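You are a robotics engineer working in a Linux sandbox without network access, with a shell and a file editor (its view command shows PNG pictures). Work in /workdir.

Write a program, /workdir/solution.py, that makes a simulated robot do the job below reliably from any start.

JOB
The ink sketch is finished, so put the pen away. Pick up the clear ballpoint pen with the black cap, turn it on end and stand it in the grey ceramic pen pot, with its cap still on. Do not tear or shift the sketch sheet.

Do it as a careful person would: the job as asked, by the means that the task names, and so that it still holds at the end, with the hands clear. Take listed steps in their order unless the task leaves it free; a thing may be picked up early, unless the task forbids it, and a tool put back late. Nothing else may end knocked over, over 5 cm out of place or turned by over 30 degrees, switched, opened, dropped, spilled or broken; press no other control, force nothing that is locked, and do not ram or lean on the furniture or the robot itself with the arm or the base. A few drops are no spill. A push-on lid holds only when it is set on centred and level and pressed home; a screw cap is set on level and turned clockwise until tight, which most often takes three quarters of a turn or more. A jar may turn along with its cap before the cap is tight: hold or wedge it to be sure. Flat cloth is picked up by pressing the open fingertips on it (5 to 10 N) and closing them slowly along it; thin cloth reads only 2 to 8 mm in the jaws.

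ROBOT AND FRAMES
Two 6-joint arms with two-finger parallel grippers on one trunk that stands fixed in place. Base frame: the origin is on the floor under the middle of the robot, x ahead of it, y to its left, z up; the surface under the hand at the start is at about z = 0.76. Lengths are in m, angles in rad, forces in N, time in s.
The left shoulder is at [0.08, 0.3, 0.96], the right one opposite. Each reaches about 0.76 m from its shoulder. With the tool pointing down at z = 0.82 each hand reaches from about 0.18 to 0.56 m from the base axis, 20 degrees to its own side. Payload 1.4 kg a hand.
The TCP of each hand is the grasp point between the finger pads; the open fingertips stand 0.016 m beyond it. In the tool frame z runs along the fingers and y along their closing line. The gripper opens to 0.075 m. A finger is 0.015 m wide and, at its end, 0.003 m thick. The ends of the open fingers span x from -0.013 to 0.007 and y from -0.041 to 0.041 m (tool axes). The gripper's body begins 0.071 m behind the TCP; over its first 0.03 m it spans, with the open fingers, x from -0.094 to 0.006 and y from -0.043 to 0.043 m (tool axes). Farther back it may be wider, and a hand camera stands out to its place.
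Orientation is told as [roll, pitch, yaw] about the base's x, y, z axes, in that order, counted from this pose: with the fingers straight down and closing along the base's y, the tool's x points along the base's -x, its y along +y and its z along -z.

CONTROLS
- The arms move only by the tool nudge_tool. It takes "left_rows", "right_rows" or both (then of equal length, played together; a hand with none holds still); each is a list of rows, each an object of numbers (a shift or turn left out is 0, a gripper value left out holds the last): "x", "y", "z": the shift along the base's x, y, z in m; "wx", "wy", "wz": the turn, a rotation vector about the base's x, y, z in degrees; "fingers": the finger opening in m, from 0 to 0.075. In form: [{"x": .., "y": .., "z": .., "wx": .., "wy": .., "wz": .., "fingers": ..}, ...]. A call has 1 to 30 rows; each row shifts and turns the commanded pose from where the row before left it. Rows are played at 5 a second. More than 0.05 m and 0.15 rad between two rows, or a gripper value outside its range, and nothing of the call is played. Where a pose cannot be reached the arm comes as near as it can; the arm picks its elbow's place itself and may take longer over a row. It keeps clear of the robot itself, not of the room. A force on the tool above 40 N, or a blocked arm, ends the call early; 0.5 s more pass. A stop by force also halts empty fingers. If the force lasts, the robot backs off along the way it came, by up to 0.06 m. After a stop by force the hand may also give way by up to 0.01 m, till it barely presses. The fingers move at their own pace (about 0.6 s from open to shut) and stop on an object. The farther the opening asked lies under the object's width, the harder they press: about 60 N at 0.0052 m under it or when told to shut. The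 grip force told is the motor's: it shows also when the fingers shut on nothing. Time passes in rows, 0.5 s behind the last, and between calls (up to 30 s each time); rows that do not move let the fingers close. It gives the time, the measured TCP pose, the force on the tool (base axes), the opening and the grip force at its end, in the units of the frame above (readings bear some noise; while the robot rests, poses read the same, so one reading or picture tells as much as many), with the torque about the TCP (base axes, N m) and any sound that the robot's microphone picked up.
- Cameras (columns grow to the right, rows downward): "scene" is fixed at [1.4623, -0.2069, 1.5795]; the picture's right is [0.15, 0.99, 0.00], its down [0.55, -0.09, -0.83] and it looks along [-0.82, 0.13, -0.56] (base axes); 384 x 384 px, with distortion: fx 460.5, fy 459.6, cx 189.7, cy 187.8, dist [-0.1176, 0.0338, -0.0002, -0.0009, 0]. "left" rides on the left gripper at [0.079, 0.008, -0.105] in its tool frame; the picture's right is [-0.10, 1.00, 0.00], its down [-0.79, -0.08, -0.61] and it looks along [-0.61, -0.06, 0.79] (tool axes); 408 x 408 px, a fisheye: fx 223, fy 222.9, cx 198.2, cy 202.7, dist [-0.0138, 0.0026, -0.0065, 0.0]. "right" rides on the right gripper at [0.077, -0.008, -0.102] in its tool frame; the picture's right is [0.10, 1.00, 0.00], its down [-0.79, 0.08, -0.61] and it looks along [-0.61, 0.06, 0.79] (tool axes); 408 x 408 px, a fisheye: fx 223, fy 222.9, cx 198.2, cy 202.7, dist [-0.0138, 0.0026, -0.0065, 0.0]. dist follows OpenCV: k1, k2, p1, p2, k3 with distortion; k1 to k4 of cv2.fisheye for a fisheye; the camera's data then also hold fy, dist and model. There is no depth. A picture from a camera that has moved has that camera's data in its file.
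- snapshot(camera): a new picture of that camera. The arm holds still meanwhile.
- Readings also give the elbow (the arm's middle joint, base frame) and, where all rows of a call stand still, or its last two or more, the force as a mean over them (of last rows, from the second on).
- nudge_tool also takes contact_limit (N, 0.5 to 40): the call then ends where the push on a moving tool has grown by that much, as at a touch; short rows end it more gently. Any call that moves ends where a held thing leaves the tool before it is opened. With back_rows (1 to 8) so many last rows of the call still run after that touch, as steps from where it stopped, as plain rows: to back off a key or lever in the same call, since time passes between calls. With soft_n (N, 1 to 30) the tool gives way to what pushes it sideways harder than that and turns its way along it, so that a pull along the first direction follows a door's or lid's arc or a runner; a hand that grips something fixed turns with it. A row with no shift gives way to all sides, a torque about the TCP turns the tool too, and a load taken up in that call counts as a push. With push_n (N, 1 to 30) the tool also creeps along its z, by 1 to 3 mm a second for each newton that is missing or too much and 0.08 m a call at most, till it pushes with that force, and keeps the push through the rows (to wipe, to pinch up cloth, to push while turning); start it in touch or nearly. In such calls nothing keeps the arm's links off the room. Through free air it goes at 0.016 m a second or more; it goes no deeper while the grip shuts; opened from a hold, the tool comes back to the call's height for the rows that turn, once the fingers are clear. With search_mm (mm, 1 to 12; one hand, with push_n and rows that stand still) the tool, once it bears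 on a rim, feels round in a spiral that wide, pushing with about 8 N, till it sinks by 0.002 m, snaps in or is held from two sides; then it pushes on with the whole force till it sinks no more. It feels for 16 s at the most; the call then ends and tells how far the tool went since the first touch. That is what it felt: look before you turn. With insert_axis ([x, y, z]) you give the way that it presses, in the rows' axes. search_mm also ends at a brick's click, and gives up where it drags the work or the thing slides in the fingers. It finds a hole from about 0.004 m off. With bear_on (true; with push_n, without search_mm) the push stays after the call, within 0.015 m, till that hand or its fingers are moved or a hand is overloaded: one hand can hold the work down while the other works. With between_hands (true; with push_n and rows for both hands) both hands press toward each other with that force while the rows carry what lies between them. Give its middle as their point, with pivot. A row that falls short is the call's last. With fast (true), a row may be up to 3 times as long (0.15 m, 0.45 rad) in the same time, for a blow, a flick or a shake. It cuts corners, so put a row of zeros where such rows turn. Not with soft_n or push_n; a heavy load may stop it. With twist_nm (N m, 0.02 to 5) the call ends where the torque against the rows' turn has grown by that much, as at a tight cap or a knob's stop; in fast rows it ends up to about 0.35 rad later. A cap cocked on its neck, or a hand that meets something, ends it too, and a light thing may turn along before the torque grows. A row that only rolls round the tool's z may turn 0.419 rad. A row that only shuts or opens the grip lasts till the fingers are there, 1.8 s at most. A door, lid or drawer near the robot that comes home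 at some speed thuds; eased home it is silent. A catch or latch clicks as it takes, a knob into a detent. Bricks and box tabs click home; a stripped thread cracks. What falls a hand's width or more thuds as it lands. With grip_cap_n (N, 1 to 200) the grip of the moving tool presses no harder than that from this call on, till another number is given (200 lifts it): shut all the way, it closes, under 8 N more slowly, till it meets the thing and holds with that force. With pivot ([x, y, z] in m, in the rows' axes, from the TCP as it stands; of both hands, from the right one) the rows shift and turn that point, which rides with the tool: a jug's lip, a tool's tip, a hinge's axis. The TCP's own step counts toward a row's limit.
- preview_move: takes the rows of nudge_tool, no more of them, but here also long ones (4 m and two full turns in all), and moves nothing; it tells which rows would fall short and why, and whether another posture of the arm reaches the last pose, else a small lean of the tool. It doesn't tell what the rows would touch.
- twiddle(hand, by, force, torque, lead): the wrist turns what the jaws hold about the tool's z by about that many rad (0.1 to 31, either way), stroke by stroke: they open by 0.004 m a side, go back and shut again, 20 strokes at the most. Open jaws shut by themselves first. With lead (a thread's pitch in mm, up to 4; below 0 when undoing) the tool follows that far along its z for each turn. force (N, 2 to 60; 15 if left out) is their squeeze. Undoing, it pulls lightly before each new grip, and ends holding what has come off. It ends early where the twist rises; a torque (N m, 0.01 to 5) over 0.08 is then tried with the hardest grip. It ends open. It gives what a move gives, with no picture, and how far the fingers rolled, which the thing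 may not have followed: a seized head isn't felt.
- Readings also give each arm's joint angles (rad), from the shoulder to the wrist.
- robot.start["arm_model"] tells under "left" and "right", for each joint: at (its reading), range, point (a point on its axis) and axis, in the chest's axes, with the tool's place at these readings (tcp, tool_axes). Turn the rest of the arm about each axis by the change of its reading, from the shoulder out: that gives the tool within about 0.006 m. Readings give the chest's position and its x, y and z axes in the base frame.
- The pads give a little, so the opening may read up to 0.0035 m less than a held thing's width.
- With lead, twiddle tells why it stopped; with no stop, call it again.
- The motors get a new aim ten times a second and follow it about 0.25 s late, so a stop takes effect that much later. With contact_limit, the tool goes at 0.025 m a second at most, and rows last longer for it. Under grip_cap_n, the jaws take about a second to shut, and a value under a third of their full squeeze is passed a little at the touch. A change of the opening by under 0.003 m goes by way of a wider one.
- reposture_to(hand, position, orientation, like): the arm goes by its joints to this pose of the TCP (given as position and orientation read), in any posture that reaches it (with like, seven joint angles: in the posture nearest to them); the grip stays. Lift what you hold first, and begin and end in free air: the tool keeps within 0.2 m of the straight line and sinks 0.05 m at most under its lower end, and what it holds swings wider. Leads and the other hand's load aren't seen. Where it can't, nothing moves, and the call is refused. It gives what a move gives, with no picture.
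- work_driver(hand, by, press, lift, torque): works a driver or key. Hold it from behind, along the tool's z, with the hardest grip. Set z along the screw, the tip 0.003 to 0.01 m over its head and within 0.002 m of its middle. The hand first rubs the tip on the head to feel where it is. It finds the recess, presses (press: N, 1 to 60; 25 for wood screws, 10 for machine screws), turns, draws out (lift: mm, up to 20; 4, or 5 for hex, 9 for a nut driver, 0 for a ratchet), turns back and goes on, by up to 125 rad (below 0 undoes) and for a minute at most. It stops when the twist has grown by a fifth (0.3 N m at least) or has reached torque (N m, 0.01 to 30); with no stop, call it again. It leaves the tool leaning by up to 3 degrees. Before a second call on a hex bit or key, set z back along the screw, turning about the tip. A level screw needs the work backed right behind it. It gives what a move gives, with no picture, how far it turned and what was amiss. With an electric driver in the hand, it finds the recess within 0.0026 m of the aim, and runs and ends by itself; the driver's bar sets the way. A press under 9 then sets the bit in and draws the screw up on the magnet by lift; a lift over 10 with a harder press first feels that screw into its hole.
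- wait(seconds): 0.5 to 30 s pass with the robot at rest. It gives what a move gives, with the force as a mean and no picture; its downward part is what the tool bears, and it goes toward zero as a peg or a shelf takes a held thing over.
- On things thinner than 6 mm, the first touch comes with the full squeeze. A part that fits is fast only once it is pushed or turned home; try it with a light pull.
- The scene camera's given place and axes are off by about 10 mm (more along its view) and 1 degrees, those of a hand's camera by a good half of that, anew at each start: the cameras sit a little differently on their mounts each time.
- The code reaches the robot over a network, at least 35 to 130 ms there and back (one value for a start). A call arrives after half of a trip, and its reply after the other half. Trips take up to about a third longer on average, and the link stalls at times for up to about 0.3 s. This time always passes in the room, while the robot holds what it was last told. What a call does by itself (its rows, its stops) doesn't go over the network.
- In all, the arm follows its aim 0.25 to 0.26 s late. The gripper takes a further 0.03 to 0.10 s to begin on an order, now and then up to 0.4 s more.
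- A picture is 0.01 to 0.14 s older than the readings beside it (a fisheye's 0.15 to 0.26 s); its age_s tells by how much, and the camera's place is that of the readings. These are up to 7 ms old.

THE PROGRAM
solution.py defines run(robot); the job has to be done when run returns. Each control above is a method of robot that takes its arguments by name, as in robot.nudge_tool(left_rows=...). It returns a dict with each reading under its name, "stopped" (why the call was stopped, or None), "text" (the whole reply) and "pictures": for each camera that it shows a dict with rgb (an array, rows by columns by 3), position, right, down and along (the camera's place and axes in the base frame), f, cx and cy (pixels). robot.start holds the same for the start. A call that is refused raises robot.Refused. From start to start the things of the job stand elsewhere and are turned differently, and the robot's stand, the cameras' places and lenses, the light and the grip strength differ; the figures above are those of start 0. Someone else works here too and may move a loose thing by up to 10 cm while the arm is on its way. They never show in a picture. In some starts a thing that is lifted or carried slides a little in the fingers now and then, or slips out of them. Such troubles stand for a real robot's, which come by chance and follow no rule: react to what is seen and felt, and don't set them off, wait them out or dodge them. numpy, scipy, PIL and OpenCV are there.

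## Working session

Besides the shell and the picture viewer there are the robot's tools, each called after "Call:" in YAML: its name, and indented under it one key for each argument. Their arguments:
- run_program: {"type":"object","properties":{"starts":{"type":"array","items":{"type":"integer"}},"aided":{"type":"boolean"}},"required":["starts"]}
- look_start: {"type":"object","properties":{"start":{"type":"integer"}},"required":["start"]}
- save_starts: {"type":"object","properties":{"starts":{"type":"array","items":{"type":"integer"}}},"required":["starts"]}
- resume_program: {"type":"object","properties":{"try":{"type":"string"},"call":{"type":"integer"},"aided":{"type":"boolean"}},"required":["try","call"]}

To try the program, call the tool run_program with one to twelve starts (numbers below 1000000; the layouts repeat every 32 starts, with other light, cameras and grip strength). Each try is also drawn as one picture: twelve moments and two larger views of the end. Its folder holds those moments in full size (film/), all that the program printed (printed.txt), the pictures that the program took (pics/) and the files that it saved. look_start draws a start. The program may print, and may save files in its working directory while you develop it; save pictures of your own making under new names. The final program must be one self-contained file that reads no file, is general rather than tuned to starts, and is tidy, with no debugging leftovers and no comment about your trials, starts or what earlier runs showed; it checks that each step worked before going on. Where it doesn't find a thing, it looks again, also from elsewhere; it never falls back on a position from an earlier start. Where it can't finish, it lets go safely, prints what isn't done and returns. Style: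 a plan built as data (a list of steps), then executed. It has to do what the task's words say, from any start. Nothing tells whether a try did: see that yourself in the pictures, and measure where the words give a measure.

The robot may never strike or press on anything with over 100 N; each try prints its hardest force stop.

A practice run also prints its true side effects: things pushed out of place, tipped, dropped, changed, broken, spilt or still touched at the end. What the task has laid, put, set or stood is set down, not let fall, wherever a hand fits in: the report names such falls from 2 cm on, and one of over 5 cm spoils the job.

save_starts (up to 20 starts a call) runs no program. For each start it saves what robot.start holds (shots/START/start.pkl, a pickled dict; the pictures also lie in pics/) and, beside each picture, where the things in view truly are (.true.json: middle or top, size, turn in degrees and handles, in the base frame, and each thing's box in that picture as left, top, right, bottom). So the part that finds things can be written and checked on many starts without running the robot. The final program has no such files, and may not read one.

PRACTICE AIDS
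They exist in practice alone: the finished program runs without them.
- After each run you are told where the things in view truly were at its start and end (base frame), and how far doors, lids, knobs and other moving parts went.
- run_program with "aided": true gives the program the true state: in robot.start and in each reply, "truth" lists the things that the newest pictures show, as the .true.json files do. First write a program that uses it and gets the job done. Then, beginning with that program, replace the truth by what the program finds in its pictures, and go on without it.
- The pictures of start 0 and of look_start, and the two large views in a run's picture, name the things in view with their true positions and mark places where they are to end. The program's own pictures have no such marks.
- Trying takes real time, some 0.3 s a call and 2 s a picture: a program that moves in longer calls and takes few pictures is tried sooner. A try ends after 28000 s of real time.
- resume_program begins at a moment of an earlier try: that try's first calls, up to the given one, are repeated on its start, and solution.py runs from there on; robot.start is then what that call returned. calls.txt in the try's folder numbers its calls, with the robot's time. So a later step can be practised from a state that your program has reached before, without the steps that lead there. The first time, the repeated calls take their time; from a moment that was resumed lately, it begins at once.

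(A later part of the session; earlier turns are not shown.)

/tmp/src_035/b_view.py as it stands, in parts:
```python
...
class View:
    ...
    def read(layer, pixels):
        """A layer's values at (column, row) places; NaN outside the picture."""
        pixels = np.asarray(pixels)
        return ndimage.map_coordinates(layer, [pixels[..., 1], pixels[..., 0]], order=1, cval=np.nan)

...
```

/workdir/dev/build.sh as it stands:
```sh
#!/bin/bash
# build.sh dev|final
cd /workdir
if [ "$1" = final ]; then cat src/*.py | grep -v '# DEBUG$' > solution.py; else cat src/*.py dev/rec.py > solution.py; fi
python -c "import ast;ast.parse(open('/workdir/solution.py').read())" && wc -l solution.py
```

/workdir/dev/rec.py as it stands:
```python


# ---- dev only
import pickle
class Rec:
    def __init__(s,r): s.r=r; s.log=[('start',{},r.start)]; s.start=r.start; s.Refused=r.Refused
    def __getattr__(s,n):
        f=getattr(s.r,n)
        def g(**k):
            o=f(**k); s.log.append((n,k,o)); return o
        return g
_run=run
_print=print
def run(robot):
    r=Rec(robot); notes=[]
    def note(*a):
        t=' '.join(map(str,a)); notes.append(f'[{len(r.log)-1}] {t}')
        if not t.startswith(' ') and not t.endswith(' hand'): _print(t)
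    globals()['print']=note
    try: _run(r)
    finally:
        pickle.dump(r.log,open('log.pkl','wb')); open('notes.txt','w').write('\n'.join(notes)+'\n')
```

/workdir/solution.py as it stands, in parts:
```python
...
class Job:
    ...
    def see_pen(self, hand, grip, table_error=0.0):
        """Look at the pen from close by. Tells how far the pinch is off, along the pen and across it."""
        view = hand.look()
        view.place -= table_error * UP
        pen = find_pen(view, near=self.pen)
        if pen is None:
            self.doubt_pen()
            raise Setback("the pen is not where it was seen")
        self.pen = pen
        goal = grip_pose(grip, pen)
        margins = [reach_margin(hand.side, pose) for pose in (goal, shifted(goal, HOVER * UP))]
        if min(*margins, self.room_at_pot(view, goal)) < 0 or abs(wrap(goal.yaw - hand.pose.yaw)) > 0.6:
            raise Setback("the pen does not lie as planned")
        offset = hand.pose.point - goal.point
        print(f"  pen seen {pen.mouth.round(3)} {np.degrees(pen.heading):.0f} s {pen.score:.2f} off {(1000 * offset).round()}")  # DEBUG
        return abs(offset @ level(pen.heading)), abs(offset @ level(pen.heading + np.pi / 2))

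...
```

View /workdir/dev/h.png

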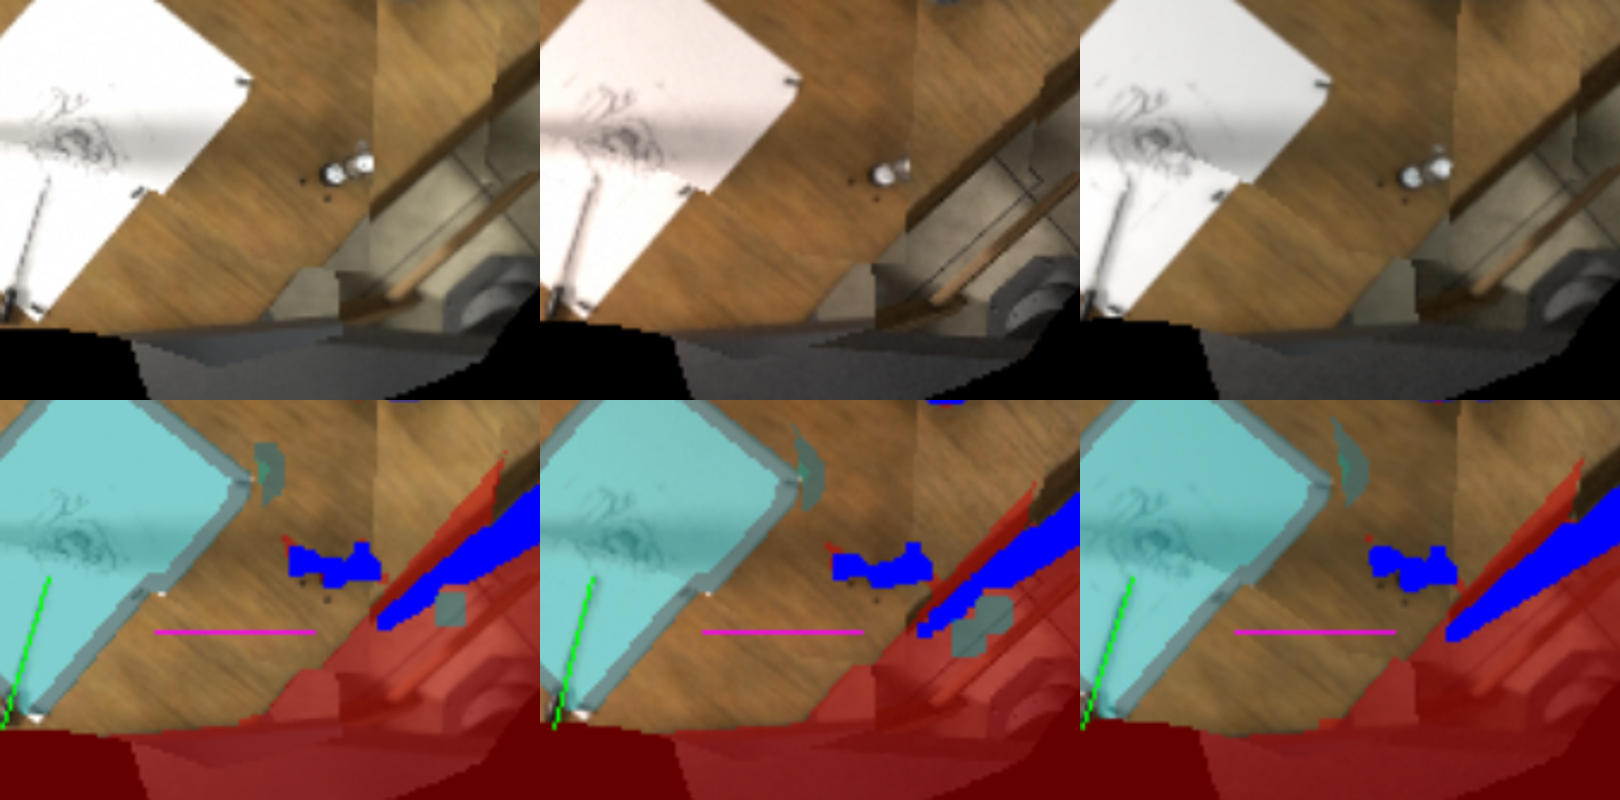

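```bash
cd /workdir/dev; ./build.sh dev; python -c "print([444000+32*k*37+ (20-444000%32) for k in range(4)], [(444000+32*k*37+ (20-444000%32))%32 for k in range(4)], 444005%32)"
```

```text
1285 solution.py
[444020, 445204, 446388, 447572] [20, 20, 20, 20] 5
```

Call:
run_program:
  starts: [333076,333012,444020,445204,446388,444005]

```text
start 333076: the program ran to its end; ended at 213 s after 168 calls; force stops 0; side effects: none; picture: runs/040_start333076/film.png
truly, at the start (base frame, m): ballpoint pen middle [0.263, 0.391, 0.765], turned -6.0 degrees; pen pot middle [0.544, 0.025, 0.805], turned -20.0 degrees; model stand middle [-0.085, 0.748, 0.43], turned 45.0 degrees; sketch sheet middle [0.389, 0.354, 0.76], its own corners [[0.432, 0.149, 0.76], [0.601, 0.318, 0.76], [0.354, 0.566, 0.76], [0.177, 0.389, 0.76]], 100% lying open; block magnet middle [0.301, 0.275, 0.763], turned 121.0 degrees; block magnet middle [0.425, 0.16, 0.763], turned 69.0 degrees; push pin middle [0.595, 0.319, 0.773], turned 45.0 degrees; wing nut middle [0.32, 0.08, 0.816], turned 45.0 degrees; washer middle [0.32, 0.08, 0.804], turned 45.0 degrees; washer middle [0.32, 0.08, 0.802], turned 45.0 degrees; hex lock nut middle [0.32, 0.08, 0.797], turned 45.0 degrees; pen cap middle [0.196, 0.418, 0.766], turned -5.0 degrees; push pin middle [0.352, 0.56, 0.773], turned 45.0 degrees; push pin middle [0.574, 0.547, 0.769], turned -65.0 degrees; pin dish middle [0.573, 0.559, 0.767], turned 45.0 degrees; eraser middle [0.675, 0.463, 0.766], turned 115.0 degrees
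truly, at the end (base frame, m): ballpoint pen middle [0.534, 0.029, 0.826], turned -121.0 degrees; pen pot middle [0.544, 0.025, 0.805], turned -20.0 degrees; model stand middle [-0.085, 0.748, 0.43], turned 45.0 degrees; block magnet middle [0.301, 0.275, 0.763], turned 121.0 degrees; sketch sheet middle [0.389, 0.354, 0.76], its own corners [[0.432, 0.149, 0.76], [0.601, 0.318, 0.76], [0.354, 0.566, 0.76], [0.177, 0.389, 0.76]], 100% lying open; wing nut middle [0.32, 0.08, 0.816], turned 45.0 degrees; push pin middle [0.352, 0.56, 0.773], turned 45.0 degrees; hex lock nut middle [0.32, 0.08, 0.797], turned 45.0 degrees; pen cap middle [0.499, 0.043, 0.887], turned -121.0 degrees; desk lamp switch middle [0.444, 0.656, 0.831], turned to -22.0 degrees (shut -22.0, open 22.0); curtain ring middle [0.035, 0.58, 0.839], slid to 0.0 (shut 0.0, open -0.226); curtain ring middle [0.094, 0.639, 0.839], slid to 0.0 (shut 0.0, open -0.305); pin dish middle [0.573, 0.559, 0.767], turned 45.0 degrees; curtain ring middle [-0.021, 0.523, 0.839], slid to 0.0 (shut 0.0, open -0.15); curtain ring middle [0.149, 0.694, 0.839], slid to 0.0 (shut 0.0, open -0.379); curtain ring middle [-0.064, 0.481, 0.839], slid to -0.0 (shut 0.0, open -0.094)
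truly, parts that move: desk lamp switch turns from -22 (shut) to 22 (open) degrees: -22 at the start, -22 to -22 on the way, -22 at the end; curtain ring slides from 0 (shut) to -226 (open) mm: 0 at the start, 0 to 0 on the way, 0 at the end; curtain ring slides from 0 (shut) to -305 (open) mm: 0 at the start, 0 to 0 on the way, 0 at the end; curtain ring slides from 0 (shut) to -150 (open) mm: 0 at the start, 0 to 0 on the way, 0 at the end; curtain ring slides from 0 (shut) to -94 (open) mm: -0 at the start, -0 to -0 on the way, -0 at the end; curtain ring slides from 0 (shut) to -379 (open) mm: 0 at the start, 0 to 0 on the way, 0 at the end; curtain ring slides from 0 (shut) to -56 (open) mm: -0 at the start, -0 to -0 on the way, -0 at the end; desk lamp arm turns from 0 (shut) to 120 (open) degrees: 0 at the start, 0 to 0 on the way, 0 at the end
the pen stands in the pot

start 333012: the program ran to its end; ended at 222 s after 166 calls; force stops 0; side effects: none; picture: runs/040_start333012/film.png
truly, at the start (base frame, m): ballpoint pen middle [0.263, 0.391, 0.765], turned -6.0 degrees; pen pot middle [0.544, 0.025, 0.805], turned -20.0 degrees; model stand middle [-0.085, 0.748, 0.43], turned 45.0 degrees; sketch sheet middle [0.389, 0.354, 0.76], its own corners [[0.432, 0.149, 0.76], [0.601, 0.318, 0.76], [0.354, 0.566, 0.76], [0.177, 0.389, 0.76]], 100% lying open; block magnet middle [0.301, 0.275, 0.763], turned 121.0 degrees; block magnet middle [0.425, 0.16, 0.763], turned 69.0 degrees; push pin middle [0.595, 0.319, 0.773], turned 45.0 degrees; wing nut middle [0.32, 0.08, 0.816], turned 45.0 degrees; washer middle [0.32, 0.08, 0.804], turned 45.0 degrees; washer middle [0.32, 0.08, 0.802], turned 45.0 degrees; hex lock nut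 middle [0.32, 0.08, 0.797], turned 45.0 degrees; pen cap middle [0.196, 0.418, 0.766], turned -5.0 degrees; push pin middle [0.352, 0.56, 0.773], turned 45.0 degrees; push pin middle [0.574, 0.547, 0.769], turned -65.0 degrees; pin dish middle [0.573, 0.559, 0.767], turned 45.0 degrees; eraser middle [0.675, 0.463, 0.766], turned 115.0 degrees
truly, at the end (base frame, m): ballpoint pen middle [0.522, 0.011, 0.837], turned 147.0 degrees; pen pot middle [0.544, 0.025, 0.805], turned -20.0 degrees; model stand middle [-0.085, 0.748, 0.43], turned 45.0 degrees; block magnet middle [0.301, 0.275, 0.763], turned 121.0 degrees; sketch sheet middle [0.389, 0.354, 0.76], its own corners [[0.432, 0.149, 0.76], [0.601, 0.318, 0.76], [0.354, 0.566, 0.76], [0.177, 0.389, 0.76]], 100% lying open; wing nut middle [0.32, 0.08, 0.816], turned 45.0 degrees; hex lock nut middle [0.32, 0.08, 0.797], turned 45.0 degrees; desk lamp switch middle [0.444, 0.656, 0.831], turned to -22.0 degrees (shut -22.0, open 22.0); pen cap middle [0.518, 0.007, 0.908], turned 147.0 degrees; pin dish middle [0.573, 0.559, 0.767], turned 45.0 degrees; desk lamp arm middle [0.451, 0.729, 1.133], turned to 0.0 degrees (shut 0.0, open 120.0)
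truly, parts that move: desk lamp switch turns from -22 (shut) to 22 (open) degrees: -22 at the start, -22 to -22 on the way, -22 at the end; curtain ring slides from 0 (shut) to -226 (open) mm: 0 at the start, 0 to 0 on the way, 0 at the end; curtain ring slides from 0 (shut) to -94 (open) mm: -0 at the start, -0 to -0 on the way, -0 at the end; desk lamp arm turns from 0 (shut) to 120 (open) degrees: 0 at the start, 0 to 0 on the way, 0 at the end; curtain ring slides from 0 (shut) to -150 (open) mm: 0 at the start, 0 to 0 on the way, 0 at the end
the pen stands in the pot

start 444020: the program ran to its end; ended at 226 s after 170 calls; force stops 0; side effects: none; picture: runs/040_start444020/film.png
truly, at the start (base frame, m): ballpoint pen middle [0.263, 0.391, 0.765], turned -6.0 degrees; pen pot middle [0.544, 0.025, 0.805], turned -20.0 degrees; model stand middle [-0.085, 0.748, 0.43], turned 45.0 degrees; sketch sheet middle [0.389, 0.354, 0.76], its own corners [[0.432, 0.149, 0.76], [0.601, 0.318, 0.76], [0.354, 0.566, 0.76], [0.177, 0.389, 0.76]], 100% lying open; block magnet middle [0.301, 0.275, 0.763], turned 121.0 degrees; block magnet middle [0.425, 0.16, 0.763], turned 69.0 degrees; push pin middle [0.595, 0.319, 0.773], turned 45.0 degrees; wing nut middle [0.32, 0.08, 0.816], turned 45.0 degrees; washer middle [0.32, 0.08, 0.804], turned 45.0 degrees; washer middle [0.32, 0.08, 0.802], turned 45.0 degrees; hex lock nut middle [0.32, 0.08, 0.797], turned 45.0 degrees; pen cap middle [0.196, 0.418, 0.766], turned -5.0 degrees; push pin middle [0.352, 0.56, 0.773], turned 45.0 degrees; push pin middle [0.574, 0.547, 0.769], turned -65.0 degrees; pin dish middle [0.573, 0.559, 0.767], turned 45.0 degrees; eraser middle [0.675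, 0.463, 0.766], turned 115.0 degrees
truly, at the end (base frame, m): ballpoint pen middle [0.534, 0.029, 0.826], turned 177.0 degrees; pen pot middle [0.544, 0.025, 0.805], turned -20.0 degrees; model stand middle [-0.085, 0.748, 0.43], turned 45.0 degrees; block magnet middle [0.301, 0.275, 0.763], turned 121.0 degrees; sketch sheet middle [0.389, 0.354, 0.76], its own corners [[0.432, 0.149, 0.76], [0.601, 0.318, 0.76], [0.354, 0.566, 0.76], [0.177, 0.389, 0.76]], 100% lying open; wing nut middle [0.32, 0.08, 0.816], turned 45.0 degrees; washer middle [0.32, 0.08, 0.804], turned 45.0 degrees; washer middle [0.32, 0.08, 0.802], turned 45.0 degrees; hex lock nut middle [0.32, 0.08, 0.797], turned 45.0 degrees; pen cap middle [0.497, 0.04, 0.886], turned 177.0 degrees; pin dish middle [0.573, 0.559, 0.767], turned 45.0 degrees; desk lamp arm middle [0.451, 0.729, 1.133], turned to 0.0 degrees (shut 0.0, open 120.0)
truly, parts that move: desk lamp switch turns from -22 (shut) to 22 (open) degrees: -22 at the start, -22 to -22 on the way, -22 at the end; curtain ring slides from 0 (shut) to -226 (open) mm: 0 at the start, 0 to 0 on the way, -0 at the end; desk lamp arm turns from 0 (shut) to 120 (open) degrees: 0 at the start, 0 to 0 on the way, 0 at the end; curtain ring slides from 0 (shut) to -150 (open) mm: 0 at the start, 0 to 0 on the way, 0 at the end
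the pen stands in the pot

start 445204: the program ran to its end; ended at 225 s after 175 calls; force stops 0; side effects: none; picture: runs/040_start445204/film.png
truly, at the start (base frame, m): ballpoint pen middle [0.263, 0.391, 0.765], turned -6.0 degrees; pen pot middle [0.544, 0.025, 0.805], turned -20.0 degrees; model stand middle [-0.085, 0.748, 0.43], turned 45.0 degrees; sketch sheet middle [0.389, 0.354, 0.76], its own corners [[0.432, 0.149, 0.76], [0.601, 0.318, 0.76], [0.354, 0.566, 0.76], [0.177, 0.389, 0.76]], 100% lying open; block magnet middle [0.301, 0.275, 0.763], turned 121.0 degrees; block magnet middle [0.425, 0.16, 0.763], turned 69.0 degrees; push pin middle [0.595, 0.319, 0.773], turned 45.0 degrees; wing nut middle [0.32, 0.08, 0.816], turned 45.0 degrees; washer middle [0.32, 0.08, 0.804], turned 45.0 degrees; washer middle [0.32, 0.08, 0.802], turned 45.0 degrees; hex lock nut middle [0.32, 0.08, 0.797], turned 45.0 degrees; pen cap middle [0.196, 0.418, 0.766], turned -5.0 degrees; push pin middle [0.352, 0.56, 0.773], turned 45.0 degrees; push pin middle [0.574, 0.547, 0.769], turned -65.0 degrees; pin dish middle [0.573, 0.559, 0.767], turned 45.0 degrees; eraser middle [0.675, 0.463, 0.766], turned 115.0 degrees
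truly, at the end (base frame, m): ballpoint pen middle [0.528, 0.025, 0.827], turned -165.0 degrees; pen pot middle [0.544, 0.025, 0.805], turned -20.0 degrees; model stand middle [-0.085, 0.748, 0.43], turned 45.0 degrees; block magnet middle [0.301, 0.275, 0.763], turned 121.0 degrees; sketch sheet middle [0.389, 0.354, 0.76], its own corners [[0.432, 0.149, 0.76], [0.601, 0.318, 0.76], [0.354, 0.566, 0.76], [0.177, 0.389, 0.76]], 100% lying open; wing nut middle [0.32, 0.08, 0.816], turned 45.0 degrees; washer middle [0.32, 0.08, 0.804], turned 45.0 degrees; washer middle [0.32, 0.08, 0.802], turned 45.0 degrees; hex lock nut middle [0.32, 0.08, 0.797], turned 45.0 degrees; pen cap middle [0.504, 0.051, 0.889], turned -165.0 degrees; pin dish middle [0.573, 0.559, 0.767], turned 45.0 degrees
truly, parts that move: desk lamp switch turns from -22 (shut) to 22 (open) degrees: -22 at the start, -22 to -22 on the way, -22 at the end; curtain ring slides from 0 (shut) to -226 (open) mm: 0 at the start, 0 to 0 on the way, -0 at the end; curtain ring slides from 0 (shut) to -305 (open) mm: 0 at the start, 0 to 0 on the way, 0 at the end; desk lamp arm turns from 0 (shut) to 120 (open) degrees: 0 at the start, 0 to 0 on the way, 0 at the end; pen drawer slides from 0 (shut) to 300 (open) mm: 0 at the start, 0 to 0 on the way, 0 at the end
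the pen stands in the pot

start 446388: the program ran to its end; ended at 227 s after 171 calls; force stops 0; side effects: none; picture: runs/040_start446388/film.png
truly, at the start (base frame, m): ballpoint pen middle [0.263, 0.391, 0.765], turned -6.0 degrees; pen pot middle [0.544, 0.025, 0.805], turned -20.0 degrees; sketch sheet middle [0.389, 0.354, 0.76], its own corners [[0.432, 0.149, 0.76], [0.601, 0.318, 0.76], [0.354, 0.566, 0.76], [0.177, 0.389, 0.76]], 100% lying open; block magnet middle [0.301, 0.275, 0.763], turned 121.0 degrees; block magnet middle [0.425, 0.16, 0.763], turned 69.0 degrees; wing nut middle [0.32, 0.08, 0.816], turned 45.0 degrees; washer middle [0.32, 0.08, 0.804], turned 45.0 degrees; washer middle [0.32, 0.08, 0.802], turned 45.0 degrees; hex lock nut middle [0.32, 0.08, 0.797], turned 45.0 degrees; pen cap middle [0.196, 0.418, 0.766], turned -5.0 degrees; push pin middle [0.352, 0.56, 0.773], turned 45.0 degrees; push pin middle [0.574, 0.547, 0.769], turned -65.0 degrees; pin dish middle [0.573, 0.559, 0.767], turned 45.0 degrees; eraser middle [0.675, 0.463, 0.766], turned 115.0 degrees; push pin middle [0.571, 0.57, 0.769], turned 150.0 degrees; desk lamp switch middle [0.444, 0.656, 0.831], turned to -22.0 degrees (shut -22.0, open 22.0)
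truly, at the end (base frame, m): ballpoint pen middle [0.52, 0.024, 0.835], turned 169.0 degrees; pen pot middle [0.544, 0.025, 0.805], turned -20.0 degrees; block magnet middle [0.301, 0.275, 0.763], turned 121.0 degrees; sketch sheet middle [0.389, 0.354, 0.76], its own corners [[0.432, 0.149, 0.76], [0.601, 0.318, 0.76], [0.354, 0.566, 0.76], [0.177, 0.389, 0.76]], 100% lying open; wing nut middle [0.32, 0.08, 0.816], turned 45.0 degrees; washer middle [0.32, 0.08, 0.804], turned 45.0 degrees; hex lock nut middle [0.32, 0.08, 0.797], turned 45.0 degrees; pen cap middle [0.506, 0.025, 0.906], turned 169.0 degrees; pin dish middle [0.573, 0.559, 0.767], turned 45.0 degrees
truly, parts that move: desk lamp switch turns from -22 (shut) to 22 (open) degrees: -22 at the start, -22 to -22 on the way, -22 at the end; curtain ring slides from 0 (shut) to -226 (open) mm: 0 at the start, 0 to 0 on the way, -0 at the end; desk lamp arm turns from 0 (shut) to 120 (open) degrees: 0 at the start, 0 to 0 on the way, 0 at the end; curtain ring slides from 0 (shut) to -150 (open) mm: 0 at the start, 0 to 0 on the way, 0 at the end
the pen stands in the pot

start 444005: the program ran to its end; ended at 223 s after 177 calls; force stops 0; side effects: none; picture: runs/040_start444005/film.png
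truly, at the start (base frame, m): ballpoint pen middle [0.263, 0.391, 0.765], turned -6.0 degrees; pen pot middle [0.548, 0.016, 0.805], turned 26.0 degrees; model stand middle [-0.085, 0.748, 0.43], turned 45.0 degrees; sketch sheet middle [0.389, 0.354, 0.76], its own corners [[0.432, 0.149, 0.76], [0.601, 0.318, 0.76], [0.354, 0.566, 0.76], [0.177, 0.389, 0.76]], 100% lying open; block magnet middle [0.301, 0.275, 0.763], turned 121.0 degrees; block magnet middle [0.425, 0.16, 0.763], turned 69.0 degrees; push pin middle [0.595, 0.319, 0.773], turned 45.0 degrees; wing nut middle [0.32, 0.08, 0.816], turned 45.0 degrees; washer middle [0.32, 0.08, 0.804], turned 45.0 degrees; washer middle [0.32, 0.08, 0.802], turned 45.0 degrees; hex lock nut middle [0.32, 0.08, 0.797], turned 45.0 degrees; pen cap middle [0.196, 0.418, 0.766], turned -5.0 degrees; push pin middle [0.352, 0.56, 0.773], turned 45.0 degrees; push pin middle [0.574, 0.547, 0.769], turned -65.0 degrees; pin dish middle [0.573, 0.559, 0.767], turned 45.0 degrees; eraser middle [0.675, 0.463, 0.766], turned 115.0 degrees
truly, at the end (base frame, m): ballpoint pen middle [0.54, 0.024, 0.826], turned 142.0 degrees; pen pot middle [0.548, 0.016, 0.805], turned 26.0 degrees; model stand middle [-0.085, 0.748, 0.43], turned 45.0 degrees; block magnet middle [0.301, 0.275, 0.763], turned 121.0 degrees; sketch sheet middle [0.389, 0.354, 0.76], its own corners [[0.432, 0.149, 0.76], [0.601, 0.318, 0.76], [0.354, 0.566, 0.76], [0.177, 0.389, 0.76]], 100% lying open; wing nut middle [0.32, 0.08, 0.816], turned 45.0 degrees; washer middle [0.32, 0.08, 0.804], turned 45.0 degrees; washer middle [0.32, 0.08, 0.802], turned 45.0 degrees; hex lock nut middle [0.32, 0.08, 0.797], turned 45.0 degrees; pen cap middle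 [0.511, 0.047, 0.887], turned 142.0 degrees; pin dish middle [0.573, 0.559, 0.767], turned 45.0 degrees; desk lamp arm middle [0.451, 0.729, 1.133], turned to 0.0 degrees (shut 0.0, open 120.0)
truly, parts that move: desk lamp switch turns from -22 (shut) to 22 (open) degrees: -22 at the start, -22 to -22 on the way, -22 at the end; curtain ring slides from 0 (shut) to -226 (open) mm: 0 at the start, 0 to 0 on the way, 0 at the end; curtain ring slides from 0 (shut) to -305 (open) mm: 0 at the start, 0 to 0 on the way, 0 at the end; desk lamp arm turns from 0 (shut) to 120 (open) degrees: 0 at the start, 0 to 0 on the way, 0 at the end
setback: the pen does not lie as planned
the pen stands in the pot
```

```bash
cd /workdir/dev; cat mkfault.py | head -120; grep -h "place" ../runs/040_*/notes.txt | cut -c1-150; python - <<'E'
import glob,json,os,collections
S=collections.defaultdict(list)
for s in sorted(map(int,os.listdir('/workdir/shots'))):
    T={}
    for c in ('scene','left','right'):
        for t in json.load(open(f'/workdir/shots/{s}/pics/000_{c}.true.json'))['things']: T[t['name']]=t
    if 'ballpoint pen' in T and s<32: S[tuple(T['ballpoint pen']['centre'][:2])].append(s)
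print(dict(S))
E
```

```text
import sys,glob,pickle,subprocess,json
F={}
for a in sys.argv[1:]:
    s,n=a.split('='); s=int(s)%32
    fs=[f for f in glob.glob('/workdir/runs/*/log.pkl') if f.split('/')[-2][:3] in ('012','015','016','017','022','023','027') and int(f.split('start')[1].split('/')[0])%32==s]
    L=pickle.load(open(sorted(fs)[-1],'rb'))
    c=[t for t in L[0][2]['truth'] if t['name']=='pen pot'][0]['centre']; F[(c[0],c[1])]=n
subprocess.run(['/workdir/dev/build.sh','dev'])
s=open('/workdir/solution.py').read().replace('    try: _run(r)','    inject(r)\n    try: _run(r)')
open('/workdir/solution.py','w').write(s+open('/workdir/dev/faults.py').read()+f'FAULTS={F}\n'); print(F)
[47]    {'place': Pen(mouth=array([0.256, 0.104, 0.765]), heading=np.float64(1.5707963267948966), score=1.0)}
[45]    {'place': Pen(mouth=array([0.256, 0.2  , 0.765]), heading=np.float64(-1.5707963267948966), score=1.0)}
[51]    {'place': Pen(mouth=array([0.464, 0.136, 0.765]), heading=np.float64(-2.2689280275926285), score=1.0)}
[45]    {'place': Pen(mouth=array([0.256, 0.2  , 0.765]), heading=np.float64(-1.5707963267948966), score=1.0)}
[48]    {'place': Pen(mouth=array([0.256, 0.2  , 0.765]), heading=np.float64(-1.5707963267948966), score=1.0)}
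[46]    {'place': Pen(mouth=array([0.256, 0.2  , 0.765]), heading=np.float64(-1.5707963267948966), score=1.0)}
{(0.512, 0.141): [0, 7, 13, 15, 17, 22], (0.462, 0.141): [1, 4, 12, 16, 19], (0.562, 0.141): [2, 6, 8, 10, 21, 23], (0.562, 0.091): [3, 14], (0.263, 0.391): [5, 20], (0.512, 0.091): [9, 11, 18]}
```

```bash
cd /workdir/dev; cat > t_moved.py <<'E'
import glob,re,numpy as np,json,os
rows=[]
for f in sorted(glob.glob('/workdir/runs/*/notes.txt')):
    run=f.split('/')[-2]; t=open(f).read()
    first=t.split('lay:')[0]
    m=re.findall(r'pen seen \[\s*([-\d.]+)\s+([-\d.]+)\s+[-\d.]+\s*\] (-?\d+)',first)
    if not m: continue
    P=np.array(m,float); rows.append((run,P[0],P[-1]))
known=np.array([[.512,.141,-67],[.462,.141,-67],[.562,.141,-67],[.562,.091,-67],[.512,.091,-67],[.263,.391,-22]])
K=np.c_[known[:,:2]-0.053*np.c_[np.cos(np.radians(known[:,2])),np.sin(np.radians(known[:,2]))],known[:,2]]
n=0
for run,a,b in rows:
    d=np.linalg.norm(K[:,:2]-b[:2],axis=1); k=d.argmin(); n+=1
    if d[k]>0.02 or np.linalg.norm((a-b)[:2])>0.02 or abs(b[2]-K[k,2])>9: print(run,a,b,K[k].round(3),round(d[k],3))
print(n)
E
python t_moved.py; ls ../runs/035_start24; head -c 600 ../runs/035_start24/calls.txt
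```

```text
144
calls.txt
film
film.png
pics
printed.txt
solution.py
1 2.5 s nudge_tool
2 5.5 s nudge_tool
3 5.6 s snapshot
4 10.7 s nudge_tool
5 10.7 s snapshot
6 15.9 s nudge_tool
7 18.6 s nudge_tool
8 18.7 s snapshot
9 23.8 s nudge_tool
10 23.8 s snapshot
11 30.9 s nudge_tool
12 34.4 s nudge_tool
13 34.5 s snapshot
14 35.7 s nudge_tool
15 36.6 s nudge_tool
16 38.8 s nudge_tool
17 38.9 s snapshot
18 40.1 s nudge_tool
19 41.1 s nudge_tool
20 43.3 s nudge_tool
21 43.3 s snapshot
22 44.6 s nudge_tool
23 45.6 s nudge_tool
24 46.5 s nudge_tool
25 47.5 s nudge_tool
26 48.5 s nudge_tool
27 49.5 s nudge_tool
28 50.4 s nudge_tool
29 51.4 s nudge_tool
30 52.4 s nudge_t
```

```bash
cd /workdir/dev; cat > t_moved2.py <<'E'
import glob,re,numpy as np,json,os
n=0
for f in sorted(glob.glob('/workdir/runs/*/notes.txt')):
    run=f.split('/')[-2]; t=open(f).read()
    if 'FAULTS' in open(f.replace('notes.txt','solution.py')).read(): continue
    n+=1
    m=re.findall(r'pot seen \(array\(\[\s*([-\d.]+)\s*,\s*([-\d.]+)',t)
    if m:
        P=np.array(m,float); d=np.linalg.norm(P-P[0],axis=1).max()
        if d>0.025: print(run,'pot',P.tolist())
    for part in t.split('lay:')[1:]:
        pl=re.search(r"mouth=array\(\[\s*([-\d.]+)\s*,\s*([-\d.]+)",part); m=re.findall(r'pen seen \[\s*([-\d.]+)\s+([-\d.]+)\s+[-\d.]+\s*\] (-?\d+)',part)
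        if pl and m:
            P=np.array(m,float); d=np.linalg.norm(P[:,:2]-np.array(pl.groups(),float),axis=1)
            if d.max()>0.03: print(run,'pen',pl.groups(),P.tolist())
    for s in re.findall('setback: (.*)',t):
        if 'slip' in s or 'not where' in s: print(run,s)
print(n)
E
python t_moved2.py | cut -c1-250
```

```text
009_start7 pen ('0.384', '0.12') [[0.387, 0.121, -99.0], [0.396, 0.128, -99.0], [0.395, 0.128, -98.0], [0.395, 0.129, -99.0], [0.394, 0.128, -99.0], [0.395, 0.129, -99.0], [0.413, -0.32, -75.0], [0.416, -0.318, -74.0], [0.42, -0.307, -75.0], [0.423, 
036_start880005 the pot is not where it was seen
037_start32212 pen ('0.368', '0.28') [[0.354, 0.285, 129.0], [0.357, 0.285, 128.0], [0.359, 0.283, 129.0], [0.34, 0.306, 130.0], [0.339, 0.306, 129.0]]
039_start333012 the pen is not where it was seen
105
```

```bash
cd /workdir/dev; python mkfault.py 2=drop 4=pen 7=pot 9=slide 10=turn 13=droppot; sed -n 1,200p faults.py | head -90
```

```text
1285 solution.py
{(0.721, -0.24): 'drop', (0.504, -0.363): 'pen', (0.475, -0.31): 'pot', (0.482, -0.375): 'slide', (0.464, -0.223): 'turn', (0.473, -0.343): 'droppot'}


# ---- dev only: fault injection
def inject(robot):
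    name=None
    for t in robot.start.get('truth',[]):
        if t['name']=='pen pot':
            for (x,y),n in FAULTS.items():
                if abs(x-t['centre'][0])+abs(y-t['centre'][1])<0.003: name=n
    print('FAULT',name)
    if not name: return
    G=globals(); S=dict(n=0,done=False)
    if name.startswith('flat'):
        G['CARRYING_GRIPS']=[g for g in CARRYING_GRIPS if g.tip_side and g.lean<-0.3 and g.to_tip<0.08]; name=name[4:]
    kind,*arg=name.split(':'); arg=[float(a) for a in arg]
    def drop(hand):
        robot.nudge_tool(**{hand.side+'_rows':[{'fingers':0.03}]*3}); hand.note(robot.nudge_tool(**{hand.side+'_rows':[{'fingers':0.0}]*4}))
        S['done']=True; print('dropped at',hand.pose.point.round(3))
    if kind=='drop':      # drop:k:share  k-th travel with the pen
        old=Hand.travel
        def travel(hand,goal):
            if hand.grip and not S['done']:
                S['n']+=1
                if S['n']==arg[0]:
                    P=waypoints(hand.aim,route(hand.side,hand.aim,hand.unwound(goal),hand.grip,hand.random),0.03)
                    hand.follow(P[1:max(2,int(len(P)*arg[1]))]); drop(hand); raise Setback('held thing left')
            old(hand,goal)
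        Hand.travel=travel
    if kind=='droppot':   # at the k-th look at the pot
        old=Job.see_pot
        def see_pot(job,hand,anywhere=False):
            S['n']+=1
            if S['n']==arg[0]: drop(hand)
            return old(job,hand,anywhere)
        Job.see_pot=see_pot
    if kind in('pen','pot'):
        old=Job.survey
        def survey(job):
            old(job)
            if not S['done']:
                S['done']=True; d=np.array([arg[0],arg[1],0])
                if kind=='pen': job.pen=Pen(job.pen.mouth+d,wrap(job.pen.heading+np.radians(arg[2])),1.0)
                else: job.pot=job.pot._replace(rim=job.pot.rim+d)
        Job.survey=survey
    if kind=='views': G['USUAL_VIEWPOINTS']=99
    if kind=='giveup': G['ROUNDS']=2; G['pen_shows']=lambda *a:(0,0)
    if kind=='nopot':
        old=Job.stand
        def stand(job,hand):
            G['find_pot']=lambda *a,**k:None; old(job,hand)
        Job.stand=stand; G['ROUNDS']=2
    if kind=='slide':     # slide:k:mm:deg  the k-th pick really holds otherwise
        old=Job.pick
        def pick(job,hand,grip):
            S['n']+=1
            if S['n']!=arg[0]: return old(job,hand,grip)
            old(job,hand,grip._replace(to_tip=grip.to_tip+arg[1]/1000,lean=grip.lean+np.radians(arg[2]))); hand.grip=grip
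        Job.pick=pick
    if kind=='turn':      # turn:deg:paper  lay the pen tip toward the robot, then only flat grips
        old=Job.stand
        def stand(job,hand):
            if S['done']: return old(job,hand)
            S['done']=True
            places,scores=resting_places(job.table,job.pot,job.pen.mouth)
            on=job.table.off_paper(places.mouth+0.1*level(places.heading))==0
            scores=scores+grip_merit(hand.side,hand.grip,places,job.table,job.pot)-20*np.abs(wrap(places.heading-np.radians(arg[0])))+6*arg[1]*on
            place=best_place(places,scores)[1]; print('turned to',place); job.lay(hand,place)
            G['CARRYING_GRIPS']=[g for g in CARRYING_GRIPS if g.tip_side and g.lean<-0.3 and g.to_tip<0.08]
            raise Setback('injected')
        Job.stand=stand
    if kind=='nogain': G['colour_gains']=lambda p:np.ones(3)
    if kind=='leftonly':
        oldm=reach_merit; G['reach_merit']=lambda side,*p: oldm(side,*p)-(np.inf if side=='right' else 0)
    if kind=='last':
        def lay(job,hand,place): raise Setback('injected')
        Job.lay=lay; G['ROUNDS']=1
    if kind=='paper':
        oldr=resting_places
        def rp(table,pot,origin):
            P,sc=oldr(table,pot,origin); return P,sc+12*(table.off_paper(P.mouth+0.04*level(P.heading))==0)
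        G['resting_places']=rp
```

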